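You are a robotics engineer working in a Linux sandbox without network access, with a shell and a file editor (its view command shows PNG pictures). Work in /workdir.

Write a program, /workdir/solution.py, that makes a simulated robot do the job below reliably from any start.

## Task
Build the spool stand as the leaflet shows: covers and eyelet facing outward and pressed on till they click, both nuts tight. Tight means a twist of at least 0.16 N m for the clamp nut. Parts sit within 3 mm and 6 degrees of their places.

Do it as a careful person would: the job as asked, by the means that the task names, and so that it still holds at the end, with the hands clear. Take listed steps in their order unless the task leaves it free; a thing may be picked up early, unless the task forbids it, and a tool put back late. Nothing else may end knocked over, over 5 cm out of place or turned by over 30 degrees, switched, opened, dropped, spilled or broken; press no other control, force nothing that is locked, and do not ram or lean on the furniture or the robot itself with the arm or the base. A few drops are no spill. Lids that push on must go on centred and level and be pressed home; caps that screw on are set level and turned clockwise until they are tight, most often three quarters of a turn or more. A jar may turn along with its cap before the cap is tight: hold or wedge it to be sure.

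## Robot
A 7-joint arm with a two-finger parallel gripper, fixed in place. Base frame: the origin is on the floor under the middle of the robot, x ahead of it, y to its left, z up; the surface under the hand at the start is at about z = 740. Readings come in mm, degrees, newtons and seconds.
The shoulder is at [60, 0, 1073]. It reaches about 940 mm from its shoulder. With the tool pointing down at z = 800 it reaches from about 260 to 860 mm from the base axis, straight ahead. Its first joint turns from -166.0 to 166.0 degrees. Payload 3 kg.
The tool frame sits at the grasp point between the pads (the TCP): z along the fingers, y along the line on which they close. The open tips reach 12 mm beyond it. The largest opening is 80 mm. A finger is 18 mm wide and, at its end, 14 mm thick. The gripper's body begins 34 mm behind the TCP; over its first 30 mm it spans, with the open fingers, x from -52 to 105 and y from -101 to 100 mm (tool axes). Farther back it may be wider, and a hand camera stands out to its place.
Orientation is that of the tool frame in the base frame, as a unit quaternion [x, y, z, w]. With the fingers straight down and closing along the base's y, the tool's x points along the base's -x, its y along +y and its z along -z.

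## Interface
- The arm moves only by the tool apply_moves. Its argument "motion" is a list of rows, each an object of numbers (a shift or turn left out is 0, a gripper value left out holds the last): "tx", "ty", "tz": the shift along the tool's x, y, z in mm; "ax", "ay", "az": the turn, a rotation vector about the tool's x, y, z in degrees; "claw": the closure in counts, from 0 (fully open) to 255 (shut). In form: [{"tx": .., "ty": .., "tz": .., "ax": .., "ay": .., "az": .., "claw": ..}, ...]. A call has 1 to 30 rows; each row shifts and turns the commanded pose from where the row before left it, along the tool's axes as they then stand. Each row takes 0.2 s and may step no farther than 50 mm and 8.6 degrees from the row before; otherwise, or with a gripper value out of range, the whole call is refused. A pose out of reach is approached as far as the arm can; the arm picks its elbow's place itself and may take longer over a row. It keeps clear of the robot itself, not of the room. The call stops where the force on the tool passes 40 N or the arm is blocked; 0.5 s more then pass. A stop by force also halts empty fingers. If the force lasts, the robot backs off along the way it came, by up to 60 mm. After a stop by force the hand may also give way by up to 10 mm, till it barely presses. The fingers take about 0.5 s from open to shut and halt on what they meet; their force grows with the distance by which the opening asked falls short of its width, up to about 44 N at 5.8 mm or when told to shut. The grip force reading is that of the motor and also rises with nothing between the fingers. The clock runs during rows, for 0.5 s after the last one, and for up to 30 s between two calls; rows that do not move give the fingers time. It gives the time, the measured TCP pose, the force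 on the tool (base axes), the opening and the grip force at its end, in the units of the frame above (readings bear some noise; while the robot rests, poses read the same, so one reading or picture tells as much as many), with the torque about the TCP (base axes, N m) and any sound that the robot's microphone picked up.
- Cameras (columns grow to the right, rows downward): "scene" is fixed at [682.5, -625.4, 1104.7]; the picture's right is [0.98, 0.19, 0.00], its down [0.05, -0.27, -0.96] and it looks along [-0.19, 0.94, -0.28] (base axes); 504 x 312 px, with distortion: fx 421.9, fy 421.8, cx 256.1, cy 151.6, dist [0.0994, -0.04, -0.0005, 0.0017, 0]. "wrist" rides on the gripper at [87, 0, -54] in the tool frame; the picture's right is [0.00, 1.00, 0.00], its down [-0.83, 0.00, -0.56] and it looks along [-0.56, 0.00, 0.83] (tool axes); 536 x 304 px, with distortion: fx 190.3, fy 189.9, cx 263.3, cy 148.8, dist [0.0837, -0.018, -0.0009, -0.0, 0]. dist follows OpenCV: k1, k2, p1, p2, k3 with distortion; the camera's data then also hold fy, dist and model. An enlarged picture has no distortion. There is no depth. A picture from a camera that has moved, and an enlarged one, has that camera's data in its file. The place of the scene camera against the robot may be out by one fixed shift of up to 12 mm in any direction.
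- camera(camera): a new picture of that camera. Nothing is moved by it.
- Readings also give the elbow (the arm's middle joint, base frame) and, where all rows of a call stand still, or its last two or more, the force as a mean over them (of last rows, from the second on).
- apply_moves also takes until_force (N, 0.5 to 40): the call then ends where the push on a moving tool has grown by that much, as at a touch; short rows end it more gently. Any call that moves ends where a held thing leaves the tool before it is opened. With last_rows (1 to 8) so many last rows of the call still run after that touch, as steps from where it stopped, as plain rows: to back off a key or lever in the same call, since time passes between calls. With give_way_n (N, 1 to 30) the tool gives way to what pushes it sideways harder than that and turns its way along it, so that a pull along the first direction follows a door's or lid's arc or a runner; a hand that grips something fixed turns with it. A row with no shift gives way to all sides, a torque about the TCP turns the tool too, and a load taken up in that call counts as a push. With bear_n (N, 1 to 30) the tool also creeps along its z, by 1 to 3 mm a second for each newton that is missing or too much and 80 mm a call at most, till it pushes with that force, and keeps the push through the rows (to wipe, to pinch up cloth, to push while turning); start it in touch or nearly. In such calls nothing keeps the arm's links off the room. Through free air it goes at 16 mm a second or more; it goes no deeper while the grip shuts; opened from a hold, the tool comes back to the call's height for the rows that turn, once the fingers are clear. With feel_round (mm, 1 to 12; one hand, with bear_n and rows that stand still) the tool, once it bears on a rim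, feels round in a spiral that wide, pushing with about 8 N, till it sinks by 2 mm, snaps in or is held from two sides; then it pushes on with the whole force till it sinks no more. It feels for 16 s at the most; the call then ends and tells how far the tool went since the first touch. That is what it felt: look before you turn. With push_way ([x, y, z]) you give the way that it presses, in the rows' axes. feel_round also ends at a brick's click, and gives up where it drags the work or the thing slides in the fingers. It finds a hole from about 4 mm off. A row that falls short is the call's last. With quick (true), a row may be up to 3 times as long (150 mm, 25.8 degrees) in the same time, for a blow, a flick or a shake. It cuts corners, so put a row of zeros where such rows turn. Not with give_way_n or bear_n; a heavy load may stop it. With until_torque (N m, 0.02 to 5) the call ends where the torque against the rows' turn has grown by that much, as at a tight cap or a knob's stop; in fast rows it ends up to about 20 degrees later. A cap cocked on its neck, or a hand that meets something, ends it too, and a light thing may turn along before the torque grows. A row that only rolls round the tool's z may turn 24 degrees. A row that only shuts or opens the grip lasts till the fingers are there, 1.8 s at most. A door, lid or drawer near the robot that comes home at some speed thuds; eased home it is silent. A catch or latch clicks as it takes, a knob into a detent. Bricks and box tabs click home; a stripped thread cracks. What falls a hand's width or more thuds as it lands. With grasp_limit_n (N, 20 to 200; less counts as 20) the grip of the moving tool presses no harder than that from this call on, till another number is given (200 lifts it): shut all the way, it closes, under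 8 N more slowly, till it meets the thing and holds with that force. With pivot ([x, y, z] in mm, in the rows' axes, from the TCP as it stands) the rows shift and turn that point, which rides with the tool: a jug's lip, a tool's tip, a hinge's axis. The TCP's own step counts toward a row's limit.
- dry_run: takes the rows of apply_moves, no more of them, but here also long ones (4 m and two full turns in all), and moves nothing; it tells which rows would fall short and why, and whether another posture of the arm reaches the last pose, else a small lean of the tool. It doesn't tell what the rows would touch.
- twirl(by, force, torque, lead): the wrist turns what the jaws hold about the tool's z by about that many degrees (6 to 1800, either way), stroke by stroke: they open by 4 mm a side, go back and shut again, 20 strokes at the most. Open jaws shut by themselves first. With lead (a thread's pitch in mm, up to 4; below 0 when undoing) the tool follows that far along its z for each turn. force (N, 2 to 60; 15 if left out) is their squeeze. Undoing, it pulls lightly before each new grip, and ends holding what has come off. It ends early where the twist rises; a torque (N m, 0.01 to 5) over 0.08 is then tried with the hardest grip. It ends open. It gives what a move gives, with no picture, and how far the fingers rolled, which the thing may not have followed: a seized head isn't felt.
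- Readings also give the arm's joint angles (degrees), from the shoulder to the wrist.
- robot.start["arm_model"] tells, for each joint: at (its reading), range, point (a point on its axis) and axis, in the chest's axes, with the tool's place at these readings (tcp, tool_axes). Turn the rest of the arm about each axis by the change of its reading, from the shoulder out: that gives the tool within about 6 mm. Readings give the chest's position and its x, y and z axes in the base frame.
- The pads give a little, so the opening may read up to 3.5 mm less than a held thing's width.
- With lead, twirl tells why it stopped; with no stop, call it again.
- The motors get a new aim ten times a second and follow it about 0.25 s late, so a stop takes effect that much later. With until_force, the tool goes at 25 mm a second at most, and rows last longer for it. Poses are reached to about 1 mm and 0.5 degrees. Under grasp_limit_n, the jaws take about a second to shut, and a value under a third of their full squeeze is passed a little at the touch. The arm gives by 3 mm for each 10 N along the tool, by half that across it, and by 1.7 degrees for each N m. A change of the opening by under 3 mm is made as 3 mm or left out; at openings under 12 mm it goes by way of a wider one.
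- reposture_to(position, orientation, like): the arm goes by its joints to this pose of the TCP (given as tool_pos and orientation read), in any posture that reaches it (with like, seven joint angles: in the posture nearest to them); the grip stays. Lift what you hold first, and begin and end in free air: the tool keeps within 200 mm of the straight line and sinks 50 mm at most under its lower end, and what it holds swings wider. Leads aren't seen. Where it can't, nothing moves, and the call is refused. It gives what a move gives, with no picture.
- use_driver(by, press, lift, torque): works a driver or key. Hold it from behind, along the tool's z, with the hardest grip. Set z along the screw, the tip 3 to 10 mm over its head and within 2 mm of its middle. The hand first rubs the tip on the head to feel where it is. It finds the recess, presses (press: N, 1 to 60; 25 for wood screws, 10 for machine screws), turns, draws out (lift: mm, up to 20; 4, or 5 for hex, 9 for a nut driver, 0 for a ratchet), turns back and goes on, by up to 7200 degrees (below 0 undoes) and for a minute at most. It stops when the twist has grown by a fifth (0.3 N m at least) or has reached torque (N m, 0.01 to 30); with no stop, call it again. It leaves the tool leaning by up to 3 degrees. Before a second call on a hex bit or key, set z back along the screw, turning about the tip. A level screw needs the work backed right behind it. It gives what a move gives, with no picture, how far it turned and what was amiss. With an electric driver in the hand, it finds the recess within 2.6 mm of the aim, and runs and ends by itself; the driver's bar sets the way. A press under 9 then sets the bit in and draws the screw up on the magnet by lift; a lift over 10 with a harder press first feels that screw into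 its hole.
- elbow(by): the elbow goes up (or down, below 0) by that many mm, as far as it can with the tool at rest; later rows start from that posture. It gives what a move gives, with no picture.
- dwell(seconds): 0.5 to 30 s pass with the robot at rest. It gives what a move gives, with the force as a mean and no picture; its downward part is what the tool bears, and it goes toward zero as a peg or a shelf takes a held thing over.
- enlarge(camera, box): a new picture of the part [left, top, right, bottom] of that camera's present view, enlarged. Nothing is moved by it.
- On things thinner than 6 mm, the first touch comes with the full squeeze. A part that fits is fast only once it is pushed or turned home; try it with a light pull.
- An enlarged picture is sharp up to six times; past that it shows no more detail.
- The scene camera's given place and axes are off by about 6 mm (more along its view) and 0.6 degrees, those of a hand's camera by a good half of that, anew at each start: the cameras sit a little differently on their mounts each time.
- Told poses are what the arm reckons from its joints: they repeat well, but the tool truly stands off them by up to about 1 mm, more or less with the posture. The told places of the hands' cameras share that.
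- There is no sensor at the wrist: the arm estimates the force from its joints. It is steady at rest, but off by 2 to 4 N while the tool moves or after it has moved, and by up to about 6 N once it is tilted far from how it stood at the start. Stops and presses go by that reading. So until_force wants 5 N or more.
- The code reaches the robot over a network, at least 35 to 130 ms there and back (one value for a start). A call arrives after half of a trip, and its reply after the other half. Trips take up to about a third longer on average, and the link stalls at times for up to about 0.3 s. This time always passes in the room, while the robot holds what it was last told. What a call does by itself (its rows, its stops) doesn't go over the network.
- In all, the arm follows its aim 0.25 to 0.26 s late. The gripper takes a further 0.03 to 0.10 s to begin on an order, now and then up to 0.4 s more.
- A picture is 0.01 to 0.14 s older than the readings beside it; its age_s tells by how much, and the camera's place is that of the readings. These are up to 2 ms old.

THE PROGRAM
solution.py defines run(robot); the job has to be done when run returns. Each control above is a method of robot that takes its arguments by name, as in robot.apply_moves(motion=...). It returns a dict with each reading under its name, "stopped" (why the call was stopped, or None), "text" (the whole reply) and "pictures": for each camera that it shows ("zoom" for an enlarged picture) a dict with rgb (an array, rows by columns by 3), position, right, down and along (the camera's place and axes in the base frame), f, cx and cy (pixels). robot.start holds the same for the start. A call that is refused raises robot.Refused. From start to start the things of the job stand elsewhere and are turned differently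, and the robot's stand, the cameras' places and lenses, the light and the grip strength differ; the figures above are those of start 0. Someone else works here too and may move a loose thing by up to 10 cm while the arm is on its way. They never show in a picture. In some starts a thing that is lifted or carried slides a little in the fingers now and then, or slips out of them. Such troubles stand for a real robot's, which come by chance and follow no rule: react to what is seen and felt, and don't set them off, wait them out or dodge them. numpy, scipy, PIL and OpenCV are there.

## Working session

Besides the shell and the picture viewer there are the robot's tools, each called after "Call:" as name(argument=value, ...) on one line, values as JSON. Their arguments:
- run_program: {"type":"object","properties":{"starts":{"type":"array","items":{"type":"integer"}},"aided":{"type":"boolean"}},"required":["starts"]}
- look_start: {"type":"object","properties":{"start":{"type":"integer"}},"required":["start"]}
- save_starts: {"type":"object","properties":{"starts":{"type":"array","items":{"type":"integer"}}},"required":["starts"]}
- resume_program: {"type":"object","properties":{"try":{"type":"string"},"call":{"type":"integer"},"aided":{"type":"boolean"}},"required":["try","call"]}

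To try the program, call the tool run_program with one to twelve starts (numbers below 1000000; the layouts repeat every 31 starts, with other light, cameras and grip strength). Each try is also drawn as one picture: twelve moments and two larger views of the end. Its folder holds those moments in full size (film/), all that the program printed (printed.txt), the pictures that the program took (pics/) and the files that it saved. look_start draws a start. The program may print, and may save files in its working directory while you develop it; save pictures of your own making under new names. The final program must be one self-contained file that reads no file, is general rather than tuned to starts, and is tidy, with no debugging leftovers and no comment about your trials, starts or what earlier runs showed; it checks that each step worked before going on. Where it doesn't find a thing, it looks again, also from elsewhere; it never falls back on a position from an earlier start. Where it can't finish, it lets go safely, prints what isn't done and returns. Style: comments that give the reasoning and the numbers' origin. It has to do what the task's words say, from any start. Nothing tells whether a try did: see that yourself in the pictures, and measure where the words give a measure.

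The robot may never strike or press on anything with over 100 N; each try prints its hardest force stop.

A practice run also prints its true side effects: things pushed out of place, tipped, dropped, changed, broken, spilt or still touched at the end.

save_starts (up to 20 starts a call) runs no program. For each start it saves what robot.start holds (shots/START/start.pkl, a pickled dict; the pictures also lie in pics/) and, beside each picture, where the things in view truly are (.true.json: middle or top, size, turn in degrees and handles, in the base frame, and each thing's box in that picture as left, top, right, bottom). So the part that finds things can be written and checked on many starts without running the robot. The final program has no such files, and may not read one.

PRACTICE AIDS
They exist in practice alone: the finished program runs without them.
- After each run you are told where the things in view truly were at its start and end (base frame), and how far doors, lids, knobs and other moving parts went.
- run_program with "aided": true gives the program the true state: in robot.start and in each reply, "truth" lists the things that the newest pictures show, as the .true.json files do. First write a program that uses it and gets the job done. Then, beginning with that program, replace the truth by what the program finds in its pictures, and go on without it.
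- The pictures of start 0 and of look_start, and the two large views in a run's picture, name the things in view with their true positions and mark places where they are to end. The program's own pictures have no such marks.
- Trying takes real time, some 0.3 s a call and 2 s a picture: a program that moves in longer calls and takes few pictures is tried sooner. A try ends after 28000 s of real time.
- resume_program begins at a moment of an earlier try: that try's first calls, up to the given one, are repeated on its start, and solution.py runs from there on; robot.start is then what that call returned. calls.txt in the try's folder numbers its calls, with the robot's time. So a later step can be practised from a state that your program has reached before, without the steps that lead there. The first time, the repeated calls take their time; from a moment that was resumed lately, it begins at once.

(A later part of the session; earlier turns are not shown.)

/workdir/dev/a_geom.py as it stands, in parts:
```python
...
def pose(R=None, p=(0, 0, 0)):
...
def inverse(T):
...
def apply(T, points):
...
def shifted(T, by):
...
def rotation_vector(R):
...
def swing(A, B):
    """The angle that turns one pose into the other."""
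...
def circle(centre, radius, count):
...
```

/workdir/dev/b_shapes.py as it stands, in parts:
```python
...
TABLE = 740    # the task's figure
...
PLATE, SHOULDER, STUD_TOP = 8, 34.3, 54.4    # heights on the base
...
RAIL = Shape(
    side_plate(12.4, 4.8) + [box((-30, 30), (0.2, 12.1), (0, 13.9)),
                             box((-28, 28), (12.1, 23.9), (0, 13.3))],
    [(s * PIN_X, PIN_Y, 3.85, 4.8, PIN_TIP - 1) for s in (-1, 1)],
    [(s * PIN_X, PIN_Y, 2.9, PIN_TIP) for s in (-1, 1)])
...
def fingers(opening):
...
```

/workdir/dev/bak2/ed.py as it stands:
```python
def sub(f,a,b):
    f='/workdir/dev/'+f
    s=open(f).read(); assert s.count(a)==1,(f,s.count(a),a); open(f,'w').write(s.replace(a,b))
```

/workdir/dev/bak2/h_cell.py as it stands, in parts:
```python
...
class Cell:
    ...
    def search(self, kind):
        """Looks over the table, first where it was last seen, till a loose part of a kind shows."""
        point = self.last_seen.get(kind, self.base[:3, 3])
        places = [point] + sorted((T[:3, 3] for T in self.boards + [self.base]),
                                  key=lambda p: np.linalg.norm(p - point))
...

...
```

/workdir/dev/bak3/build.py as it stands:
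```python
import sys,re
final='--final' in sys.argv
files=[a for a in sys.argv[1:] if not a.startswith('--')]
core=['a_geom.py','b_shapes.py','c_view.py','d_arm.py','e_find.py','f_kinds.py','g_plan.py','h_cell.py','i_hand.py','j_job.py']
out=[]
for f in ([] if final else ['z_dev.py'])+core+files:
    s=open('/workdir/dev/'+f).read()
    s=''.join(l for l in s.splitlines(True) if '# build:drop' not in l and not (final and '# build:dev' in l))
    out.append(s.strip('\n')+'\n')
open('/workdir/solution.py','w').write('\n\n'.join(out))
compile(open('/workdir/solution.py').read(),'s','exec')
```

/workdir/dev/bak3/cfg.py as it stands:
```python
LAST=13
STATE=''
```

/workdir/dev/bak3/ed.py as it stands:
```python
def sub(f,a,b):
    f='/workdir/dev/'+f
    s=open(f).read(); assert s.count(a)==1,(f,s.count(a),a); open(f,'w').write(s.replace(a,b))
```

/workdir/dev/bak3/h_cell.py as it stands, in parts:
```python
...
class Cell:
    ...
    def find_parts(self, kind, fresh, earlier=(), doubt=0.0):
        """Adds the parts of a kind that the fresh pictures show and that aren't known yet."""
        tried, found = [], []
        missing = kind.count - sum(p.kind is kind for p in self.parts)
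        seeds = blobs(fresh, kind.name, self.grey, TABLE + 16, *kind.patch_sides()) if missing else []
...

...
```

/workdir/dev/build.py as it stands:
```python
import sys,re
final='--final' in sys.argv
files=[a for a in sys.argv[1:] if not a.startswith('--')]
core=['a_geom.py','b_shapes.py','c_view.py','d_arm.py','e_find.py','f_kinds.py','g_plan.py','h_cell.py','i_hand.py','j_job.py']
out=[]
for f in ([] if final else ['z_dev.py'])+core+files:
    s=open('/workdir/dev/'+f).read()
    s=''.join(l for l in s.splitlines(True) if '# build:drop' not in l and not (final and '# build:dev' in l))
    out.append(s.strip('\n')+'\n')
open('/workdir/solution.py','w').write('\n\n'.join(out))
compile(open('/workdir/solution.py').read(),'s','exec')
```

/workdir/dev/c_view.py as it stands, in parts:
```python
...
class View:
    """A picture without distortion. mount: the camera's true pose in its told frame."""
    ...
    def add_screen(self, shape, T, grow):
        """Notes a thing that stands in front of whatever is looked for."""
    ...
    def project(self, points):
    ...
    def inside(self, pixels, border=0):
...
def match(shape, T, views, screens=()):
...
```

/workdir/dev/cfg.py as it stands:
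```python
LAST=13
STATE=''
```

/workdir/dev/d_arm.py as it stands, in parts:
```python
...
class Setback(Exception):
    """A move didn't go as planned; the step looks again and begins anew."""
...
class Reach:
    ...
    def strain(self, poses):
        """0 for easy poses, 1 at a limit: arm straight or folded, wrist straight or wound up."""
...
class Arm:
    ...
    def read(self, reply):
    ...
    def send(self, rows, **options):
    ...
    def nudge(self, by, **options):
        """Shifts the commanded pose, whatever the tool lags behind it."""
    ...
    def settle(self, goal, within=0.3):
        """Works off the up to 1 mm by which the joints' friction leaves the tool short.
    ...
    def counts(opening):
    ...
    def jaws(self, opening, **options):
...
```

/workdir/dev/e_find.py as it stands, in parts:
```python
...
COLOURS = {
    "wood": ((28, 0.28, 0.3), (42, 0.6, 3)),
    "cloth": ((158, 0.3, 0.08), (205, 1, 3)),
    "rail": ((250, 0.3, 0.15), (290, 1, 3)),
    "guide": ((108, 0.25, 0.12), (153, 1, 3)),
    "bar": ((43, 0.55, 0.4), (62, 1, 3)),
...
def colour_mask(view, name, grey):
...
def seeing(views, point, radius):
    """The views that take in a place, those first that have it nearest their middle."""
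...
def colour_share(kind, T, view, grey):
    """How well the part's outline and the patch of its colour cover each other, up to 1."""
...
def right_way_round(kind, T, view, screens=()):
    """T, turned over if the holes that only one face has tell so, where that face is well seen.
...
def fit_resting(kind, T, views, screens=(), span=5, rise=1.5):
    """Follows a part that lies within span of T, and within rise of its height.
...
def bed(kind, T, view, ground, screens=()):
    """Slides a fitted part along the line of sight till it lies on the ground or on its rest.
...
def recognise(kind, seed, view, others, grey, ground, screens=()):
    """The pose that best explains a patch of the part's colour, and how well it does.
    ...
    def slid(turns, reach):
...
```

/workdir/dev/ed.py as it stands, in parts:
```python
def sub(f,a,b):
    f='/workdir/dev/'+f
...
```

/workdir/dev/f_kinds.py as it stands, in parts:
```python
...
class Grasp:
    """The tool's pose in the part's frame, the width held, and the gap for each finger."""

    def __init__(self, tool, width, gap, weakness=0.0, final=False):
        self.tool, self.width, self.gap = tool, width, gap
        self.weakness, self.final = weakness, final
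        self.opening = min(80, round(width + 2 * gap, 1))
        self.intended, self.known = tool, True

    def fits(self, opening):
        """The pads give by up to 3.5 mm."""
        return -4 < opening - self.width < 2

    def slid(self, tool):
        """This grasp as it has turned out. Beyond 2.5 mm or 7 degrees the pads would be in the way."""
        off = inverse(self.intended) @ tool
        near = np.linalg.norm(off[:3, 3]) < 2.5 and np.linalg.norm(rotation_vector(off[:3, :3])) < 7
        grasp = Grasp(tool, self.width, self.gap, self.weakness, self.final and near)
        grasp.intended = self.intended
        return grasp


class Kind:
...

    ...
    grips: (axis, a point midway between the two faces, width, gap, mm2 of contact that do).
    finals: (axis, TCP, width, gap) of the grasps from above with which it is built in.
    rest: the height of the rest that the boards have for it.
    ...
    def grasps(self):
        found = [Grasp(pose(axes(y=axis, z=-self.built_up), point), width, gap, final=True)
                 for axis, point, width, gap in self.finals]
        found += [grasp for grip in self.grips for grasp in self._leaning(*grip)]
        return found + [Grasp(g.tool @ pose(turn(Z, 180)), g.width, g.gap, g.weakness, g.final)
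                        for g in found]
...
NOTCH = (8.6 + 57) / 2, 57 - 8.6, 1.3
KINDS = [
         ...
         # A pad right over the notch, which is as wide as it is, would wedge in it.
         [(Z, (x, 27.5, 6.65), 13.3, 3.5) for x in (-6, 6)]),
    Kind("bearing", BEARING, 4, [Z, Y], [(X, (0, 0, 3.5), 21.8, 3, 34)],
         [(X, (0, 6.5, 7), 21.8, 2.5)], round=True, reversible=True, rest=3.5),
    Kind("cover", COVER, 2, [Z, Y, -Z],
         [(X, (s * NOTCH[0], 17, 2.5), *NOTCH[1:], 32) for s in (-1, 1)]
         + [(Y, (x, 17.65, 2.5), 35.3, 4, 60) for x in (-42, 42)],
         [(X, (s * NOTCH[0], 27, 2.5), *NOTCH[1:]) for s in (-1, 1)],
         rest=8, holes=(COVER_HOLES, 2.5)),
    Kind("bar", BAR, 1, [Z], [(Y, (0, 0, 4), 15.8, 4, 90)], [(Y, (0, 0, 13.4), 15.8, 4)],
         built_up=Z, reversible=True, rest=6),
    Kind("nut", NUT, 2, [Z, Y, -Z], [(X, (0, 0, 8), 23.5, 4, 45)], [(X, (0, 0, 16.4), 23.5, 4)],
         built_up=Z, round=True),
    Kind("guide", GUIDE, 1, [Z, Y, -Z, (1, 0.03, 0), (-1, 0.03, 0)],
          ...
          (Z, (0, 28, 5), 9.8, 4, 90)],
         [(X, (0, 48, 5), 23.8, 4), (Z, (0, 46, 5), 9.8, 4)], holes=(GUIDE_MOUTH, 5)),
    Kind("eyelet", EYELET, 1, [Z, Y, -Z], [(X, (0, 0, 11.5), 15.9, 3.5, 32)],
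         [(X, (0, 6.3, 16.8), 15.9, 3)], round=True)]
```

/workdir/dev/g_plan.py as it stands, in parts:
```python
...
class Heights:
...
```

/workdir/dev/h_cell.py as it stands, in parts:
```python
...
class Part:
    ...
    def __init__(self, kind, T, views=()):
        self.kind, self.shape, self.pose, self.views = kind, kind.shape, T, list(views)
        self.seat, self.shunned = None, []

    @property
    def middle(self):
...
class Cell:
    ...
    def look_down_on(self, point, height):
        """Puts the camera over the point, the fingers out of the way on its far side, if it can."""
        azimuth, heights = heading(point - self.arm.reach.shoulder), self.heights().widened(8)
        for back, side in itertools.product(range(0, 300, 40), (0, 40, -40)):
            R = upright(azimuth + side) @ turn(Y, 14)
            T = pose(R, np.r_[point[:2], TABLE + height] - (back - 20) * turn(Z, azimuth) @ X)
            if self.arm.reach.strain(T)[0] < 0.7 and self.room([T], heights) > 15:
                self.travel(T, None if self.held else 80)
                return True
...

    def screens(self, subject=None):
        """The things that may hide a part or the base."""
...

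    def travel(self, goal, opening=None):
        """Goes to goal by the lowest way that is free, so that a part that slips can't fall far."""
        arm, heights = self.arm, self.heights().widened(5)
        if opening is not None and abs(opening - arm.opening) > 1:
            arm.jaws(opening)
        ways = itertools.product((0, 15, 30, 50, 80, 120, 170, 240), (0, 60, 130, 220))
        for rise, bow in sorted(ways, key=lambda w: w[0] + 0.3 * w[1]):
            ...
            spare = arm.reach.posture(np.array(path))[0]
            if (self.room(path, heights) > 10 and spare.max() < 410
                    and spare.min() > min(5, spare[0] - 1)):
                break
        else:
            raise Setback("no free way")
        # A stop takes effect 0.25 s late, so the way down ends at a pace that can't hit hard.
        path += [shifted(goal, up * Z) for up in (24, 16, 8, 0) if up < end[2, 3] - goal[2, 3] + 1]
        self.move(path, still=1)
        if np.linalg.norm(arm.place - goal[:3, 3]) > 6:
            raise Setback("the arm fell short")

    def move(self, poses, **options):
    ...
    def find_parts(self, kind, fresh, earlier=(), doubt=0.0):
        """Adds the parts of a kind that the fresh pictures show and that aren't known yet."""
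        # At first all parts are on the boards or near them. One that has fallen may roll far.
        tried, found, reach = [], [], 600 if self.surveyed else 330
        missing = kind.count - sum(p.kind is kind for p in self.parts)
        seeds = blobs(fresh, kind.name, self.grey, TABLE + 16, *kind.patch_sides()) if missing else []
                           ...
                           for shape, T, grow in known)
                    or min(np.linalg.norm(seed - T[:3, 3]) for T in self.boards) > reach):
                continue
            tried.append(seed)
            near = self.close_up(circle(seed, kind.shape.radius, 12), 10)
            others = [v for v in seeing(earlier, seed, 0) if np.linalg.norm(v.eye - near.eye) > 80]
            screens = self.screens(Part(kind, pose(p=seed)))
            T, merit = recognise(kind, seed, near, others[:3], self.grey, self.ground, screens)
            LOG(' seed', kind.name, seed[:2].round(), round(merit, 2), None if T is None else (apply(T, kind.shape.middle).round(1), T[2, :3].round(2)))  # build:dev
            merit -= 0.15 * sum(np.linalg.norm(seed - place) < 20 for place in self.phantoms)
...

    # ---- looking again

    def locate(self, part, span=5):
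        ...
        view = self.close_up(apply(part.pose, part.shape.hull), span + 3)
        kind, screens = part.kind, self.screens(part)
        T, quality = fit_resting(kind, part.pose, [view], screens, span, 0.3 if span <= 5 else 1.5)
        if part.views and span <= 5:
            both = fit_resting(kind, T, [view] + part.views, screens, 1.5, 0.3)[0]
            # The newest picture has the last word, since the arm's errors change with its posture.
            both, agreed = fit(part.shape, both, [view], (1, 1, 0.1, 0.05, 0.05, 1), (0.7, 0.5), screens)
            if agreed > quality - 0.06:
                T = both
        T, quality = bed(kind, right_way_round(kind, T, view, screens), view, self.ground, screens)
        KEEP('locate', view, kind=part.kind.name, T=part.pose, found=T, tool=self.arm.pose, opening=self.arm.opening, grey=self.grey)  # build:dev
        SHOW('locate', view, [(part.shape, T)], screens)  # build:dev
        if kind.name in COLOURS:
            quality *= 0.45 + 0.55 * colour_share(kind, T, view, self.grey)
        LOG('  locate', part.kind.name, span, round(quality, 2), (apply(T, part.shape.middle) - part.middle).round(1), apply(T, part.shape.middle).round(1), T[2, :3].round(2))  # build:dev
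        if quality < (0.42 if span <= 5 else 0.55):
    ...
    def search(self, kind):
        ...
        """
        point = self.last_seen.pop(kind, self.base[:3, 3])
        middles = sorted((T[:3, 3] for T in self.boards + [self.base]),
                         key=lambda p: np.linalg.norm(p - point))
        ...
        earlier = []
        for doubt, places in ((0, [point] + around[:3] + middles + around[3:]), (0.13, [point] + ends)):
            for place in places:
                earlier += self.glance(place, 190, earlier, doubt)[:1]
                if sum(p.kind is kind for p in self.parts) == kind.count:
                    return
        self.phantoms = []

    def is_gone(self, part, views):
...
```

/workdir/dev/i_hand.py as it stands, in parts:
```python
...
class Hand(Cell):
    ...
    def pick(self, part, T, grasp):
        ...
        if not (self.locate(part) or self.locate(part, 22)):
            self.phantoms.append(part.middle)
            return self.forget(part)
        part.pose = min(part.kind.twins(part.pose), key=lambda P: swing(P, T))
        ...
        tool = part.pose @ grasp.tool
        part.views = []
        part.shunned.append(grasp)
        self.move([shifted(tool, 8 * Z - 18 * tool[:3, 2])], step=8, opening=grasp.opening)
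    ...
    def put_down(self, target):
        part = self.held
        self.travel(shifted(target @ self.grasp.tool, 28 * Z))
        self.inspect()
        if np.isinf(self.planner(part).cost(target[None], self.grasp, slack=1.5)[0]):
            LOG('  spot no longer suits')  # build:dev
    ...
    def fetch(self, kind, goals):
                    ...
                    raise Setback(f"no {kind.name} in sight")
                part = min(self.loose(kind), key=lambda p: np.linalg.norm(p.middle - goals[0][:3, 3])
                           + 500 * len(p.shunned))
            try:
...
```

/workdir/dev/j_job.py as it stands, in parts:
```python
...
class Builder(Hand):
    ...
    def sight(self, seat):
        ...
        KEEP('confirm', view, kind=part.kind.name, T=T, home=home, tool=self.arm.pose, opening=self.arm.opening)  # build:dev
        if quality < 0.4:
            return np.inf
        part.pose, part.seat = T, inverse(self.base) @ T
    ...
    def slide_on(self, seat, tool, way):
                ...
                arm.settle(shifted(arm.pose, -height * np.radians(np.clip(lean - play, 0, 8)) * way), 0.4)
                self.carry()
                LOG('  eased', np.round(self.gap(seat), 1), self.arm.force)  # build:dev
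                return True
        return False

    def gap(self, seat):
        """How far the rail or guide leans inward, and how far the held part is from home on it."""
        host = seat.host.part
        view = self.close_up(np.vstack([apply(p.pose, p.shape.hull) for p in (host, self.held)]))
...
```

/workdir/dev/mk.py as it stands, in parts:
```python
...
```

```bash
cd /workdir/dev; cat > p1.py <<'EOF'
from ed import sub
# --- 1: work area, ways
sub('h_cell.py','''        """Puts the camera over the point, the fingers out of the way on its far side, if it can."""
        azimuth,''','''        """Puts the camera over the point, the fingers out of the way on its far side, if it can.

        Nothing is known of what stands round the table, so the hand stays over the work.
        """
        outside = self.from_work(point)
        point = point - outside * max(0, 1 - 230 / max(np.linalg.norm(outside), 1))
        azimuth,''')
sub('h_cell.py','''            if self.arm.reach.strain(T)[0] < 0.7 and self.room([T], heights) > 15:
''','''            if self.arm.reach.strain(T)[0] < 0.7 and self.room([T], heights) > 15 and self.way_to(T):
''')
sub('h_cell.py','''    def screens(self, subject=None):''','''    def from_work(self, point):
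        """The level step to a point from the nearest middle of a board or of the base."""
        return min(((point - T[:3, 3]) * (1, 1, 0) for T in self.boards + [self.base]), key=np.linalg.norm)

    def screens(self, subject=None):''')
sub('h_cell.py','''    def travel(self, goal, opening=None):
        """Goes to goal by the lowest way that is free, so that a part that slips can't fall far."""
        arm, heights = self.arm, self.heights().widened(5)
        if opening is not None and abs(opening - arm.opening) > 1:
            arm.jaws(opening)
        ways =''','''    def way_to(self, goal):
        """The lowest way that is free, so that a part that slips can't fall far; None if none is."""
        arm, heights = self.arm, self.heights().widened(5)
        ways =''')
sub('h_cell.py','''            if (self.room(path, heights) > 10 and spare.max() < 410
                    and spare.min() > min(5, spare[0] - 1)):
                break
        else:
            raise Setback("no free way")
        # A stop takes effect 0.25 s late, so the way down ends at a pace that can't hit hard.
        path += [shifted(goal, up * Z) for up in (24, 16, 8, 0) if up < end[2, 3] - goal[2, 3] + 1]
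        self.move(path, still=1)
        if np.linalg.norm(arm.place - goal[:3, 3]) > 6:
            raise Setback("the arm fell short")
''','''            if (self.room(path, heights) > 10 and spare.max() < max(410, spare[0] + 1)
                    and spare.min() > min(5, spare[0] - 1)):
                # A stop takes effect 0.25 s late, so the way down ends at a pace that can't hit hard.
                drop = end[2, 3] - goal[2, 3]
                return path + [shifted(goal, up * Z) for up in (24, 16, 8, 0) if up < drop + 1]
        return None

    def travel(self, goal, opening=None):
        arm = self.arm
        if opening is not None and abs(opening - arm.opening) > 1:
            arm.jaws(opening)
        if not (path := self.way_to(goal)):
            raise Setback("no free way")
        self.move(path, still=1)
        if np.linalg.norm(arm.place - goal[:3, 3]) > 6:
            # Ways are planned with the elbow up, and the arm may have let it sink to one side.
            arm.read(self.robot.elbow(by=300))
            raise Setback("the arm fell short")
''')
sub('h_cell.py','''        # At first all parts are on the boards or near them. One that has fallen may roll far.
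        tried, found, reach = [], [], 600 if self.surveyed else 330
''','''        tried, found = [], []
''')
sub('h_cell.py','''                    or min(np.linalg.norm(seed - T[:3, 3]) for T in self.boards) > reach):''','''                    or np.linalg.norm(self.from_work(seed)) > 340):''')
sub('h_cell.py','''        point = self.last_seen.pop(kind, self.base[:3, 3])
''','''        point = self.last_seen.get(kind, self.base[:3, 3])
''')
sub('h_cell.py','''        for doubt, places in ((0, [point] + around[:3] + middles + around[3:]), (0.13, [point] + ends)):
            for place in places:
                earlier += self.glance(place, 190, earlier, doubt)[:1]
                if sum(p.kind is kind for p in self.parts) == kind.count:
                    return
        self.phantoms = []
''','''        for doubt, place in ([(0, p) for p in [point] + around[:3] + middles + around[3:]]
                             + [(0.13, p) for p in [point] + ends]):
            earlier += self.glance(place, 190, earlier, doubt)[:1]
            if sum(p.kind is kind for p in self.parts) == kind.count:
                break
        else:
            self.phantoms = []
        self.last_seen.pop(kind, None)
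''')
# --- 3: toppled parts
sub('h_cell.py','''        kind, screens = part.kind, self.screens(part)
        T, quality = fit_resting(''','''        kind, screens = part.kind, self.screens(part)

        def judged(T):
            T, quality = bed(kind, right_way_round(kind, T, view, screens), view, self.ground, screens)
            share = colour_share(kind, T, view, self.grey) if kind.name in COLOURS else 1
            return T, quality * (0.45 + 0.55 * share)

        T, quality = fit_resting(''')
sub('h_cell.py','''        T, quality = bed(kind, right_way_round(kind, T, view, screens), view, self.ground, screens)
        KEEP(''','''        T, quality = judged(T)
        if quality < 0.62:
            # It may have toppled.
            other = recognise(kind, apply(T, part.shape.middle), view, [], self.grey, self.ground, screens)[0]
            if other is not None:
                LOG('  toppled?', round(quality, 2), round(judged(other)[1], 2), other[2, :3].round(2))  # build:dev
                T, quality = max((T, quality), judged(other), key=lambda f: f[1] + 0.15 * (f[0] is T))
        KEEP(''')
sub('h_cell.py','''        if kind.name in COLOURS:
            quality *= 0.45 + 0.55 * colour_share(kind, T, view, self.grey)
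''','')
# --- 4: axial grips, 8: play
sub('f_kinds.py','''    """The tool's pose in the part's frame, the width held, and the gap for each finger."""

    def __init__(self, tool, width, gap, weakness=0.0, final=False):
        self.tool, self.width, self.gap = tool, width, gap
        self.weakness, self.final = weakness, final
        self.opening = min(80, round(width + 2 * gap, 1))
        self.intended, self.known = tool, True
''','''    """The tool's pose in the part's frame, the width held, and the gap for each finger.

    play: for a grasp with which the part can be built in, how far the pads may be off before
    they are in the way. It is 0 for any other.
    """

    def __init__(self, tool, width, gap, weakness=0.0, play=0.0):
        self.tool, self.width, self.gap = tool, width, gap
        self.weakness, self.play, self.final = weakness, play, play > 0
        self.opening = min(80, round(width + 2 * gap, 1))
        self.intended, self.known = tool, True
''')
sub('f_kinds.py','''        """This grasp as it has turned out. Beyond 2.5 mm or 7 degrees the pads would be in the way."""
        off = inverse(self.intended) @ tool
        near = np.linalg.norm(off[:3, 3]) < 2.5 and np.linalg.norm(rotation_vector(off[:3, :3])) < 7
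        grasp = Grasp(tool, self.width, self.gap, self.weakness, self.final and near)
        grasp.intended = self.intended
        return grasp
''','''        """This grasp as it has turned out."""
        grasp = Grasp(tool, self.width, self.gap, self.weakness, self.play)
        grasp.intended = self.intended
        grasp.final = (np.linalg.norm((tool - self.intended)[:3, 3]) < self.play
                       and swing(tool, self.intended) < 7)
        return grasp
''')
sub('f_kinds.py','finals: (axis, TCP, width, gap) of','finals: (axis, TCP, width, gap, play) of')
sub('f_kinds.py','''point), width, gap, final=True)
                 for axis, point, width, gap in self.finals]''','''point), width, gap, play=play)
                 for axis, point, width, gap, play in self.finals]''')
sub('f_kinds.py','g.weakness, g.final)','g.weakness, g.play)')
sub('f_kinds.py','[(Z, (x, 27.5, 6.65), 13.3, 3.5) for','[(Z, (x, 27.5, 6.65), 13.3, 3.5, 3) for')
sub('f_kinds.py','''[(X, (0, 0, 3.5), 21.8, 3, 34)],
         [(X, (0, 6.5, 7), 21.8, 2.5)],''','''[(X, (0, 0, 3.5), 21.8, 3, 34), (Z, (0, 0, 3.5), 6.5, 4, 60)],
         [(X, (0, 6.5, 7), 21.8, 2.5, 2.5)],''')
sub('f_kinds.py','[(X, (s * NOTCH[0], 27, 2.5), *NOTCH[1:]) for','[(X, (s * NOTCH[0], 27, 2.5), *NOTCH[1:], 3.5) for')
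sub('f_kinds.py','[(Y, (0, 0, 13.4), 15.8, 4)]','[(Y, (0, 0, 13.4), 15.8, 4, 3)]')
sub('f_kinds.py','''[(X, (0, 0, 8), 23.5, 4, 45)], [(X, (0, 0, 16.4), 23.5, 4)],
         built_up''','''[(X, (0, 0, 8), 23.5, 4, 45), (Z, (0, 0, 6.5), 13, 4, 40)],
         [(X, (0, 0, 16.4), 23.5, 4, 3)], built_up''')
sub('f_kinds.py','[(X, (0, 48, 5), 23.8, 4), (Z, (0, 46, 5), 9.8, 4)]','[(X, (0, 48, 5), 23.8, 4, 3), (Z, (0, 46, 5), 9.8, 4, 3)]')
sub('f_kinds.py','''[Z, Y, -Z], [(X, (0, 0, 11.5), 15.9, 3.5, 32)],
         [(X, (0, 6.3, 16.8), 15.9, 3)],''','''[Z, Y, -Z],
         [(X, (0, 0, 11.5), 15.9, 3.5, 32), (Z, (0, 0, 8.05), 15.5, 4, 40)],
         [(X, (0, 6.3, 16.8), 15.9, 3, 2.5)],''')
# --- 5: slips at lift or set-down
sub('h_cell.py','''        self.seat, self.shunned = None, []
''','''        self.seat, self.shunned = None, []
        self.perch = T    # while it is held: where it was taken from, or is about to be set down
''')
sub('i_hand.py','''            self.phantoms.append(part.middle)
            return self.forget(part)''','''            self.phantoms += [part.middle] * bool(part.views)
            return self.forget(part)''')
sub('i_hand.py','''        part.views = []
        part.shunned.append(grasp)''','''        part.views, part.perch = [], part.pose
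        part.shunned.append(grasp)''')
sub('i_hand.py','''        part = self.held
        self.travel(shifted(target @ self.grasp.tool, 28 * Z))
''','''        part = self.held
        self.travel(shifted(target @ self.grasp.tool, 28 * Z))
        part.perch = target
''')
sub('i_hand.py','''            self.carry()
            self.forget(self.held)
        elif''','''            self.carry()
            part, self.held, self.grasp = self.held, None, None
            # One that was lost just over its perch most likely lies there; the next pick looks.
            if np.linalg.norm(part.middle - apply(part.perch, part.shape.middle)) < 45:
                part.pose = part.perch
            else:
                self.forget(part)
        elif''')
# --- 7
sub('j_job.py','''        if quality < 0.4:
            return np.inf''','''        # A rail is dark, and so are its shadows, which leaves few of its edges to be found.
        if quality < (0.3 if shape is RAIL else 0.4):
            return np.inf''')
EOF
python3 p1.py && python3 - <<'EOF'
import time
from f_kinds import *
for k in KINDS:
    t=time.time(); G=k.grasps; print(k.name,len(G),round(time.time()-t,1))
    if k.round:
        for g in G[:len(G)//2]:
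            if abs(g.tool[2,1])>.9: print('   ',g.tool[:3,3].round(1),g.tool[:3,2].round(2),round(g.weakness,2))
EOF
cat t6.py
```

```text
rail 352 2.8
bearing 120 0.3
    [ 0.  13.5  3.5] [ 0. -1.  0.] 0.17
    [-1.5 13.5  3.5] [ 0.26 -0.97  0.  ] 0.17
    [-3.  12.5  3.5] [ 0.5  -0.87  0.  ] 0.17
    [-4.  11.5  3.5] [ 0.71 -0.71  0.  ] 0.17
    [-5.  10.5  3.5] [ 0.87 -0.5   0.  ] 0.17
    [ 5.  10.5  3.5] [-0.87 -0.5   0.  ] 0.17
    [ 4.  11.5  3.5] [-0.71 -0.71  0.  ] 0.17
    [ 3.  12.5  3.5] [-0.5  -0.87  0.  ] 0.17
    [ 1.5 13.5  3.5] [-0.26 -0.97  0.  ] 0.17
cover 396 1.3
bar 46 0.1
nut 206 0.4
    [ 0.  13.5  6.5] [ 0. -1.  0.] 0.25
    [-1.5 13.5  6.5] [ 0.26 -0.97  0.  ] 0.25
    [-3.  12.5  6.5] [ 0.5  -0.87  0.  ] 0.25
    [-4.  11.5  6.5] [ 0.71 -0.71  0.  ] 0.25
    [-5.  10.5  6.5] [ 0.87 -0.5   0.  ] 0.25
    [ 5.  10.5  6.5] [-0.87 -0.5   0.  ] 0.25
    [ 4.  11.5  6.5] [-0.71 -0.71  0.  ] 0.25
    [ 3.  12.5  6.5] [-0.5  -0.87  0.  ] 0.25
    [ 1.5 13.5  6.5] [-0.26 -0.97  0.  ] 0.25
guide 792 1.5
eyelet 194 0.4
    [ 0. 12.  8.] [ 0. -1.  0.] 0.25
    [-1.5 12.   8. ] [ 0.26 -0.97  0.  ] 0.25
    [-3. 12.  8.] [ 0.5  -0.87  0.  ] 0.25
    [-4.  11.5  8. ] [ 0.71 -0.71  0.  ] 0.25
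    [-5.  10.5  8. ] [ 0.87 -0.5   0.  ] 0.25
    [ 5.  10.5  8. ] [-0.87 -0.5   0.  ] 0.25
    [ 4.  11.5  8. ] [-0.71 -0.71  0.  ] 0.25
    [ 3. 12.  8.] [-0.5  -0.87  0.  ] 0.25
    [ 1.5 12.   8. ] [-0.26 -0.97  0.  ] 0.25
from t_state import *
def first(run): return load(run,min(int(f.split('_')[-1][:-4]) for f in glob.glob(f'/workdir/runs/{run}/state_*.bin')))
def fix(c):
    # emulate the new marking of rests, and drop false parts
    c.parts=[p for p in c.parts if not (p.kind.name=='cover' and p.pose[2,2]<0.9)]
    h=Heights()
    for p in c.parts:
        if not p.kind.rest: h.add(p.shape,p.pose)
    c.rests.z[h.widened(5).z>740.5]=740
def chain(c,p,seat,verbose=True):
    kind=p.kind; spins=[pose(turn(Z,a)) for a in range(0,360,15 if kind.name=='nut' else 360)]
    goals=c.home(seat)@np.array(spins); T=p.pose; out=[]; P=c.planner(p)
    for _ in range(5):
        t=time.time()
        try: cost,T0,g,on=P.plan(kind,T,goals)
        except Setback as e: out.append('FAIL'); return out,99
        out.append(f'{cost:.0f}/w{g.width:.0f}/{time.time()-t:.1f}s')
        if _==0: c0=cost
        if on is None: return out,c0
        T=on
    return out+['LOOP'],99
if __name__=='__main__':
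  for k in sys.argv[1:]:
    c=first(f'033_start{k}'); res=[]
    for seat in c.seats:
        if not c.loose(seat.kind): res.append(seat.kind.name+' missing'); continue
        p=min(c.loose(seat.kind),key=lambda p:np.linalg.norm(p.middle-c.home(seat)[:3,3]))
        o,c0=chain(c,p,seat); res.append(seat.kind.name[:4]+' '+' '.join(o) if seat.kind.name=='rail' or c0>14 else f'{seat.kind.name[:4]} {c0:.0f}x{len(o)}')
        seat.part=p; p.pose=c.home(seat); p.seat=inverse(c.base)@p.pose
    print(k,' | '.join(res),flush=True)
```

```bash
cd /workdir/dev; python3 - <<'EOF'
from ed import sub
sub('i_hand.py','''                part = min(self.loose(kind), key=lambda p: np.linalg.norm(p.middle - goals[0][:3, 3])
                           + 500 * len(p.shunned))''','''                # First one that hasn't been seen since it left the fingers, else the nearest.
                part = min(self.loose(kind), key=lambda p: (
                    len(p.shunned), bool(p.views), np.linalg.norm(p.middle - goals[0][:3, 3])))''')
EOF
grep -n -E "seed cover|SETBACK|gone" ../runs/036_start15/log.txt | cut -c1-160 | tail -32
```

```text
201:982 #706 seed cover [634 210] 0.25 ([648.7 222.1 751.8] [0 0 1])
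202:982 #707 seed cover [580 538] 0.08 ([568.7 531.4 751.8] [0 0 1])
203:993 #714 seed cover [461 477] 0.51 ([476.7 498.4 765.7] [0 1 0])
204:993 #715 seed cover [518 423] 0.23 ([520.3 414.4 743.8] [0 0 1])
205:993 #716 seed cover [566 492] 0.09 ([551.4 472 751.8] [0 0 1])
206:993 #717 seed cover [680 297] 0.19 ([704.5 306.5 751.8] [0 0 1])
207:993 #718 seed cover [554 723] 0.11 ([548.2 715.1 751.8] [0 0 1])
208:1013 #731 seed cover [325 676] 0.31 ([326 662.5 751.8] [0 0 1])
209:1020 #738 seed cover [444 358] 0.2 ([461.4 380.9 751.8] [0 0 1])
210:1020 #739 seed cover [625 242] 0.28 ([644.1 224.7 743.7] [0 0 1])
211:1020 #740 seed cover [517 551] 0.21 ([494.9 523.8 767.3] [-0.02 0.99 0.1])
212:1020 #741 seed cover [637 449] 0.07 ([677.5 479.4 743.8] [0 0 1])
213:1035 #748 seed cover [676 276] 0.21 ([698.7 281.3 743.8] [0 0 1])
214:1035 #749 seed cover [492 554] 0.1 ([476.6 541.2 751.8] [0 0 1])
215:1035 #750 seed cover [491 389] 0.22 ([470.2 396.6 756.3] [0 0.88 -0.48])
216:1050 #757 seed cover [696 297] 0.22 ([688.7 269.9 743.8] [0 0 1])
217:1050 #758 seed cover [794 339] 0.15 ([808 317.1 751.7] [0 0 1])
218:1059 #765 seed cover [533 435] 0.19 ([522.5 416.6 743.8] [0 0 1])
219:1064 #772 seed cover [493 518] 0.39 ([476.7 498.6 765.7] [0 1 0])
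220:1064 #773 seed cover [541 575] 0.3 ([522.2 588.5 755.4] [0 0.2 0.98])
221:1070 #780 seed cover [455 277] 0.08 ([478.7 284.1 751.8] [0 0 1])
222:1075 #787 seed cover [468 362] 0.11 ([443.8 381.1 751.8] [0 0 1])
223:1075 #788 seed cover [700 293] 0.33 ([701.7 285.1 752.4] [0.01 -0.51 0.86])
224:1083 #795 seed cover [497 368] 0.23 ([475.3 392.6 743.8] [0 0 1])
225:1089 #802 seed cover [645 225] 0.22 ([659 240.5 743.8] [0 0 1])
226:1096 #809 seed cover [589 -3] 0.09 ([588.4 12.8 743.8] [0 0 1])
227:1096 #810 seed cover [631 215] 0.37 ([641 212.5 751.8] [0 0 1])
236:1163 #847 SETBACK the arm fell short
241:1172 #850 SETBACK stopped in row 3: the force on the tool changed by as much as was asked; the commanded pose now lies on the row's line as far along as the
242:1176 #858 seed cover [463 477] 0.58 ([476.6 498 765.7] [0 1 0])
243:1176 #859 seed cover [687 308] 0.21 ([681.6 289.3 751.8] [0 0 1])
244:1176 #860 seed cover [508 422] 0.38 ([507.1 407.4 750.7] [0 -0.39 0.92])
```

```bash
cd /workdir/dev; cat > t18.py <<'EOF'
from t_lib import *
from t7 import picmap
import t_state,e_find
np.set_printoptions(suppress=True,linewidth=200,precision=2)
run='036_start15'; c=t_state.load(run,max(x for x in (int(f.split('_')[-1][:-4]) for f in glob.glob(f'/workdir/runs/{run}/state_*.bin')) if x<=714)); pm=picmap(run); K=KN['cover']
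ims=[]
for call,seed in ((714,(461,477)),(740,(517,551)),(772,(493,518)),(858,(463,477))):
    v=View(pic(run,pm[call]),c.mount); v.add_screen(fingers(80),v.told@inverse(c.camera),1.2)
    T,m=recognise(K,np.r_[seed,756.],v,[],c.grey,c.ground)
    print(call,round(m,2),apply(T,K.shape.middle),T[2,:3],'match',round(match(K.shape,T,[v]),2),'share',round(colour_share(K,T,v,c.grey),2))
    mk=colour_mask(v,'cover',c.grey); w=colour_mask(v,'wood',c.grey)
    ims.append(np.hstack([overlay(v,[(K.shape,T)]),np.dstack([mk*255,w*160,mk*0])]))
Image.fromarray(cv2.resize(np.vstack(ims),None,fx=.8,fy=.8)).save('/workdir/pics/a.png')
EOF
python3 t18.py
```

```text
714 0.5 [476.79 498.46 765.65] [ 0.  1. -0.] match 0.67 share 1
740 0.11 [519.45 532.04 759.75] [-0.  0.  1.] match 0.17 share 0.24
772 0.39 [476.71 498.65 765.65] [-0.  1.  0.] match 0.94 share 0.9
858 0.58 [475.79 496.82 765.65] [-0.  1. -0.] match 0.86 share 1
```

View /workdir/pics/a.png

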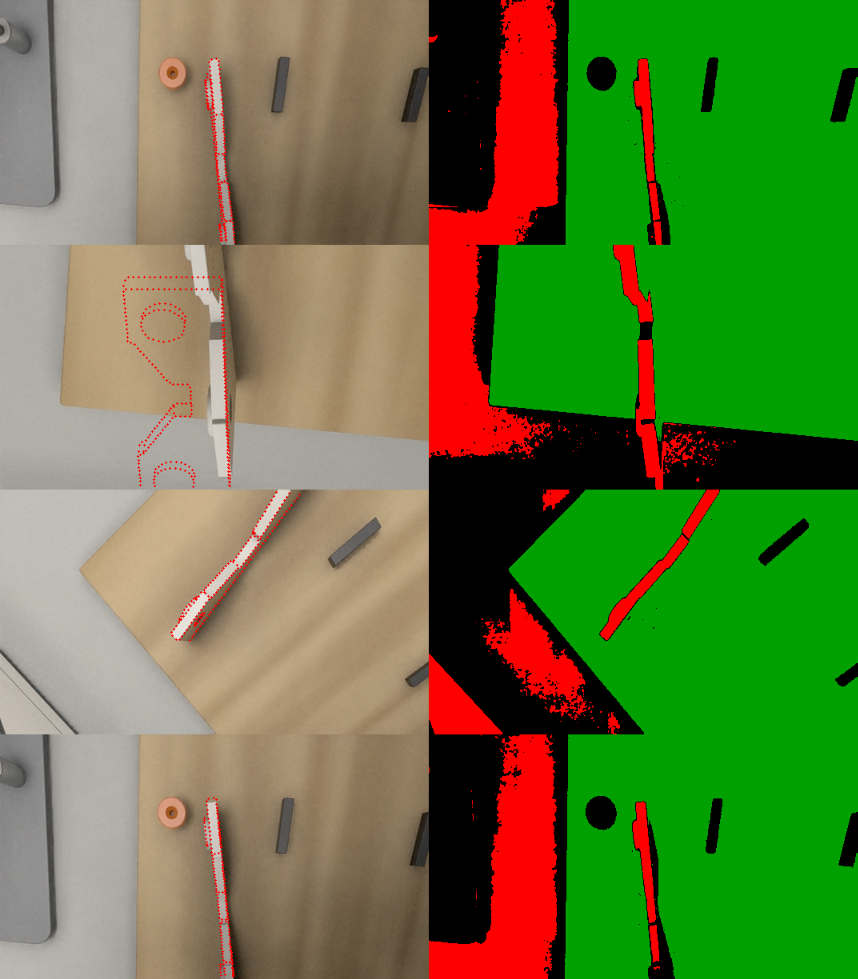

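```bash
cd /workdir/dev; python3 - <<'EOF'
from ed import sub
sub('h_cell.py','''            near = self.close_up(circle(seed, kind.shape.radius, 12), 10)
            others = [v for v in seeing(earlier, seed, 0) if np.linalg.norm(v.eye - near.eye) > 80]
            screens = self.screens(Part(kind, pose(p=seed)))
            T, merit = recognise(kind, seed, near, others[:3], self.grey, self.ground, screens)
''','''            T, merit, near = self.examine(kind, seed, earlier)
            # The patch may be only a piece of the part, which then runs out of the picture.
            if merit > 0.28 and not near.inside(near.project(apply(T, kind.shape.hull))).all():
                T, merit, near = max((T, merit, near), self.examine(kind, apply(T, kind.shape.middle), earlier),
                                     key=lambda f: f[1])
''')
sub('h_cell.py','''    # ---- looking again
''','''    def examine(self, kind, place, earlier):
        """Enlarges a place. Returns the likeliest pose of such a part there, its merit, and the picture."""
        near = self.close_up(circle(place, kind.shape.radius, 12), 10)
        others = [v for v in seeing(earlier, place, 0) if np.linalg.norm(v.eye - near.eye) > 80]
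        screens = self.screens(Part(kind, pose(p=place)))
        return *recognise(kind, place, near, others[:3], self.grey, self.ground, screens), near

    # ---- looking again
''')
EOF
grep -h -A14 "STEP 12" ../runs/036_start{0,1,3}/log.txt | cut -c1-170 | head -60; python3 - <<'EOF'
import json,glob
f=sorted(glob.glob('/workdir/shots/*/pics/*.true.json'))[0]; print(open(f).read()[:700])
EOF
```

```text
2069 #1243 STEP 12 eyelet 3382
2069 #1243 plan eyelet 9.6 w 15.9 tcp [0 8.5 17.5] z [0 -0.59 -0.81] cam -0.59 to ([737 -39 756] [0 1 0])
2077 #1246 locate eyelet 5 0.95 [0.2 -0.3 0] [283.5 343.6 755.7] [0 0 1]
2085 #1253 grip -2.0 43.7 [-0.07 -1.15 0.3] [0.1 0.3 0.4] [1.8 -0.3 -1.3] [-32.4 59.7 55 146.8 -52.4 19.6 -68.1]
2096 #1258 inspect 0.9 0.85 0.97 0.7 [([-0.2 0.1 -0.3] [0 0.2 0]) ([-0.1 0.6 -0.9] [-0.1 -2.9 0])]
2106 #1266 put [-0.41 -0.13 -0.09] [-0.2 0.1 -0.3] [-41.9 69.3 36.6 75.2 16.5 65.1 58.3]
2111 #1269 plan eyelet 2.6 w 15.9 tcp [0 6.3 16.8] z [0 -1 0] cam 0.0 to None
2119 #1272 locate eyelet 5 0.91 [-0.1 -0.1 0.2] [737 -47.4 755.9] [0 1 0]
2126 #1279 grip -2.0 44.0 [0.1 -0.65 -0.17] [-0.1 0.2 0] [-1.1 -0.7 0.4] [-40 60.4 42.6 90.4 -50.5 50.1 -70]
2132 #1283 inspect 0.9 0.8 0.95 0.2 [([-0.3 0.2 -0.3] [0 -0.4 0]) ([-0.7 0.3 -0.1] [0 1 0])]
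2132 #1284 base 0.73 [0.08 -0.14 0.25] [-0.02 0.05 -0.05] 740.0
2132 #1284 host 0.83 [-0.05 0.01 -0.31] [-0.4 0.1 0.1]
2141 #1293 before [10.22 0.47 0.01] [-0.03 -0.05 -0.28] [-22.4 26.3 47.1 142.9 -44.2 29 28.3]
2155 #1303 left -0.58 1.4 lean 5.4 gap 0.9
2160 #1310 eased [3.9 3.2] [0 -0.2 0.6]
--
2350 #1492 STEP 12 eyelet 3596
2350 #1492 plan eyelet 7.7 w 15.9 tcp [0 8.5 17.5] z [0 -0.59 -0.81] cam -0.59 to ([687 -72 756] [0 1 0])
2358 #1495 locate eyelet 5 0.73 [-1.6 2.2 0] [338.1 328.5 755.8] [0 0 1]
2365 #1502 grip -1.6 36.9 [-0.4 -0.88 -0.32] [0 0 0.3] [0.5 3.7 0.9] [-42.4 67.8 56.2 143.5 -69.4 21.8 -49.3]
2374 #1507 inspect 0.9 0.89 0.98 1.0 [([-0.5 0.2 -0.9] [0 0.8 0]) ([0.1 0.2 -2.5] [-0.1 -5.8 0])]
2387 #1516 put [0.14 -0.16 -2.02] [0 0.2 -0.1] [-49 71.1 42 75.8 3 74.4 55.4]
2392 #1519 plan eyelet 0.4 w 15.9 tcp [0 6.3 16.8] z [0 -1 0] cam -0.0 to None
2399 #1522 locate eyelet 5 0.9 [0.5 0.2 0.2] [689.6 -80.2 755.9] [0 1 0]
2406 #1529 grip -1.8 37.2 [-1 0.24 -0.07] [-0.1 -0.3 0] [-0.8 3.4 -1.2] [-55 62.7 53 100.4 -63.2 52.4 -76.6]
2411 #1533 inspect 0.9 0.8 0.96 0.2 [([-0.2 0 -0.2] [0 -0.3 0]) ([0.1 0 -0.4] [0 1.6 0])]
2411 #1534 base 0.74 [0.29 0.19 0.04] [-0.04 0.06 -0.22] 740.54
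2411 #1534 host 0.78 [0.01 0.07 -0.05] [0.9 -0.1 -0.3]
2420 #1543 before [9.45 -0.03 0.7] [0.38 0.26 0.01] [-33.3 59.4 61.2 110.7 -69 55.9 -80.3]
2435 #1554 left -0.64 2.7 lean 5.5 gap 0.9
2438 #1559 eased [2.9 1.6] [-1.2 2.9 2.1]
--
2462 #1575 STEP 12 eyelet 3785
2465 #1583 seed eyelet [648 221] 0.47 ([648 219.5 747.7] [0 0 1])
2465 #1583 plan eyelet 10.6 w 15.9 tcp [0 0.5 20] z [0 -0.26 -0.97] cam 0.26 to ([412 454 748] [0 0 1])
2476 #1586 locate eyelet 5 0.49 [2.1 3.3 0] [650.1 222.8 747.8] [0 0 1]
2484 #1593 grip -0.5 36.9 [1.04 -0.08 0.38] [0 -0.1 0] [-0.9 0.9 3.1] [-18.3 55.1 40 99.6 -27.9 45.8 76.8]
2490 #1597 inspect 0.9 0.24 0.37 2.6 [([0.1 0 0.1] [0 0 0]) ([1 0 -3.6] [0 2.9 0])]
2490 #1597 inspect 0.8 0.24 0.45 1.9 [([0.1 0 0.1] [0 0 0]) ([-0.5 -0.4 2.6] [-4.6 -7.1 -3.2])]
2490 #1597 inspect 0.6 0.24 0.58 4.8 [([0.1 0 0.1] [0 0 0]) ([4.2 0 2.8] [0 46.9 0])]
2490 #1597 spot no longer suits
2490 #1597 plan eyelet 10.2 w 15.9 tcp [0 -7 20.3] z [0 0.53 -0.85] cam -0.98 to ([570 84 748] [0 0 1])
2500 #1599 inspect 0.9 0.7 0.7 0.1 [([0 -0.1 0] [0 0.2 0]) ([-0.9 -0.1 0.7] [0.1 -0.6 0])]
2500 #1599 inspect 0.8 0.7 0.74 0.3 [([0 -0.1 0] [0 0.2 0]) ([0.1 -0.1 -0.1] [-3.1 1.3 -3.6])]
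2513 #1608 put [0.32 -0.12 -1.53] [0.4 -0.2 -0.1] [-71.9 75.5 63.3 125.7 -59.3 39.9 -64.9]
2518 #1611 plan eyelet 6.5 w 15.9 tcp [0 9 16.5] z [0 -0.81 -0.59] cam 0.81 to ([348 554 756] [0 1 0])
2526 #1614 locate eyelet 5 0.5 [-0.8 5.1 0] [569.5 88.6 755.7] [0 0 1]
--
2581 #1649 STEP 12 eyelet 3938
2581 #1649 plan eyelet 4.7 w 15.9 tcp [0 7.5 5.6] z [0 -0.59 0.81] cam 0.0 to ([683 -85 756] [0 1 0])
2593 #1652 inspect 0.9 0.52 0.55 0.3 [([-0.1 0 -0.1] [0 -0.1 0]) ([-3.3 0 2.1] [0 -2.8 0])]
2593 #1652 inspect 0.8 0.52 0.57 0.9 [([-0.1 0 -0.1] [0 -0.1 0]) ([-0.1 -0.5 -0.4] [-4 -7.5 3])]
2593 #1652 inspect 0.6 0.52 0.55 1.0 [([-0.1 0 -0.1] [0 -0.1 0]) ([-5.5 0 2.8] [0 -11 0])]
2603 #1659 put [0 -0.15 0.12] [0.1 -0.1 -0.2] [-56.5 69.4 46.7 88.4 4.2 61.6 60.2]
2608 #1662 plan eyelet 0.5 w 15.9 tcp [0 6.3 16.8] z [0 -1 0] cam 0.0 to None
2612 #1665 locate eyelet 5 0.46 [1.3 -1.6 0.2] [683.8 -78.9 755.9] [0 1 0]
2619 #1672 grip -0.5 37.4 [-0.42 0.38 -0.47] [-0.2 0.1 0] [-0.6 2.8 0.4] [-29 44.7 22.8 106.3 -28.8 34.9 94.9]
2628 #1677 inspect 0.9 0.33 0.45 1.1 [([0 0 0] [0 -0.1 0]) ([-0.7 0.1 1.9] [0 3.5 0])]
2628 #1677 inspect 0.8 0.33 0.53 2.0 [([0 0 0] [0 -0.1 0]) ([-0.4 0.7 2.4] [4 -1.8 -2.7])]
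2628 #1677 inspect 0.6 0.33 0.53 4.4 [([0 0 0] [0 -0.1 0]) ([2.9 0 0.9] [-0.1 -52.2 0.1])]
{"time_s": 0.0, "things": [{"name": "spool stand base", "centre": [524.0, 289.0, 767.0], "size": [170.0, 200.0, 54.0], "yaw": -55.0, "tilt": 0, "foot_top_z": [740.0, 794.0], "box": [213, 161, 318, 211]}, {"name": "roller rail", "centre": [425.0, 604.0, 756.0], "size": [114.0, 48.0, 18.0], "yaw": 61.0, "tilt": 7, "foot_top_z": [740.0, 772.0], "box": [231, 142, 264, 152]}, {"name": "roller bearing", "centre": [363.0, 364.0, 755.0], "size": [22.0, 22.0, 7.0], "yaw": -46.0, "tilt": 0, "foot_top_z": [752.0, 759.0], "box": [203, 168, 211, 174]}, {"name": "roller bearing", "centre": [325.0, 404.0, 755.0], "size": [22.0, 22.0, 7.0], "yaw": -46.0, "tilt": 0, "foot_top_z": [752.0, 759.0], "box": [193,
```

```bash
cd /workdir/dev; cat > e6.py <<'EOF'
def run(robot):
    import traceback
    robot,c=restore(robot); arm=c.arm; rng=np.random.default_rng(int(abs(arm.place[0])*10))
    guide,seat=c.seats[11:13]; V=[0]; last={}
    def slide_on(seat,tool,way):
        v=V[0]; height=c.held.middle[2]-TABLE-PLATE-5
        off=rng.uniform(-.6,.6,2); tool=shifted(tool,off[0]*Z+off[1]*np.cross(way,Z))
        arm.settle(shifted(tool,-(seat.depth+2)*way),0.4)
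        beyond=(0.3,-1.0,-2.0,0.3)[v]
        left=c.creep(shifted(tool,beyond*way),way,3)-beyond
        if left>max(1.7,1.2-beyond): LOG('RIM',v,round(left,1),round(c.push,1)); return False
        lean=2.5+np.degrees((seat.short-left)/height)
        if v in (0,3): arm.settle(shifted(arm.pose,-height*np.radians(np.clip(lean-2,0,8))*way),0.4)
        if v==3: c.rub(way,0.7)
        c.carry(); last.update(v=v,off=off.round(1),left=round(left,1),push=round(c.push,1),way=way,at=((arm.place-tool[:3,3])@way).round(1))
        return True
    c.slide_on=slide_on
    plain=c.let_go
    def look():
        e=truth(robot,c,'eyelet',999); g=LASTTRUTH(robot)
        if not e or not g: return None
        d=np.array(e[0][0])-g[0]; w=last['way']
        return [round(float(x),1) for x in (d@-w,d@np.cross(w,Z),d[2])],e[0][2],g[1]
    def let_go():
        if 'v' not in last: return plain()
        w=last['way']; F=np.array([w,np.cross(w,Z),Z])
        arm.send([{'tz':0}]*3); f0=arm.force; a=look(); last['tool']=arm.pose; last['grasp']=c.grasp
        opening=c.grasp.opening; c.carry(); c.held=c.grasp=None
        arm.send([{"claw": arm.counts(opening)}] + [{"tz": 0}] * 5); f1=arm.force; b=look()
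        back = arm.place - 20 * arm.pose[:3, 2]; c.way_out=[back,back+25*Z]; c.get_out(); d=look()
        last['ok']=d is not None and abs(d[0][2]-a[0][2])<5 and abs(d[0][0]-a[0][0])<6
        LOG('TRIAL',last['v'],last['ok'],last['off'],last['left'],last['push'],last['at'],'load',(F@(f0-f1)).round(1),a,b,d)
        del last['v']
    c.let_go=let_go
    def tries(f):
        for _ in range(6):
            try: return f()
            except (Setback,robot.Refused) as s:
                LOG('SETBACK',s)
                with contextlib.suppress(Setback): c.recover()
        raise Setback('gave up')
    try:
        tries(c.survey); tries(lambda:c.fill(guide))
        k0=rng.integers(4)
        for k in range(16):
            V[0]=(k+k0)%4
            tries(lambda:c.insert(seat))
            part=seat.part
            if not last['ok']: c.vacate(seat); continue
            seat.part=None; part.seat=None
            c.approach(last['tool'],-Z,(10,0)); arm.jaws(0); c.way_out=[]
            c.held,c.grasp=part,last['grasp'].slid(last['grasp'].intended)
            arm.nudge(-12*last['way'],step=3); arm.nudge(30*Z); c.carry()
            if time.time()-_T[1]>3000: break
        print('done',k)
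    except Exception as e:
        LOG(traceback.format_exc()[-700:]); print('failed',repr(e))
_LT=[None]
def truth(robot,c,name,near=70):
    r=robot.enlarge(camera='wrist',box=[90,30,440,228]); _LT[0]=r.get('truth',[])
    return [(t['centre'],t['yaw'],t['tilt']) for t in _LT[0] if name in t['name']]
def LASTTRUTH(robot):
    g=[(np.array(t['centre']),t['tilt']) for t in _LT[0] if t['name'].endswith('guide')]
    return g[0] if g else None
EOF
python3 - <<'EOF'
import json,glob
f=sorted(glob.glob('/workdir/shots/*/pics/*.true.json'))[0]; print({t['name'] for t in json.load(open(f))['things']})
EOF
python3 mk.py 13; python3 build.py cfg.py x0.py e6.py
```

```text
{'clamp nut', 'guide eyelet', 'clamp bar', 'stand clamp board', 'roller rail', 'rail cover', 'roller bearing', 'filament guide', 'spool stand base'}
```

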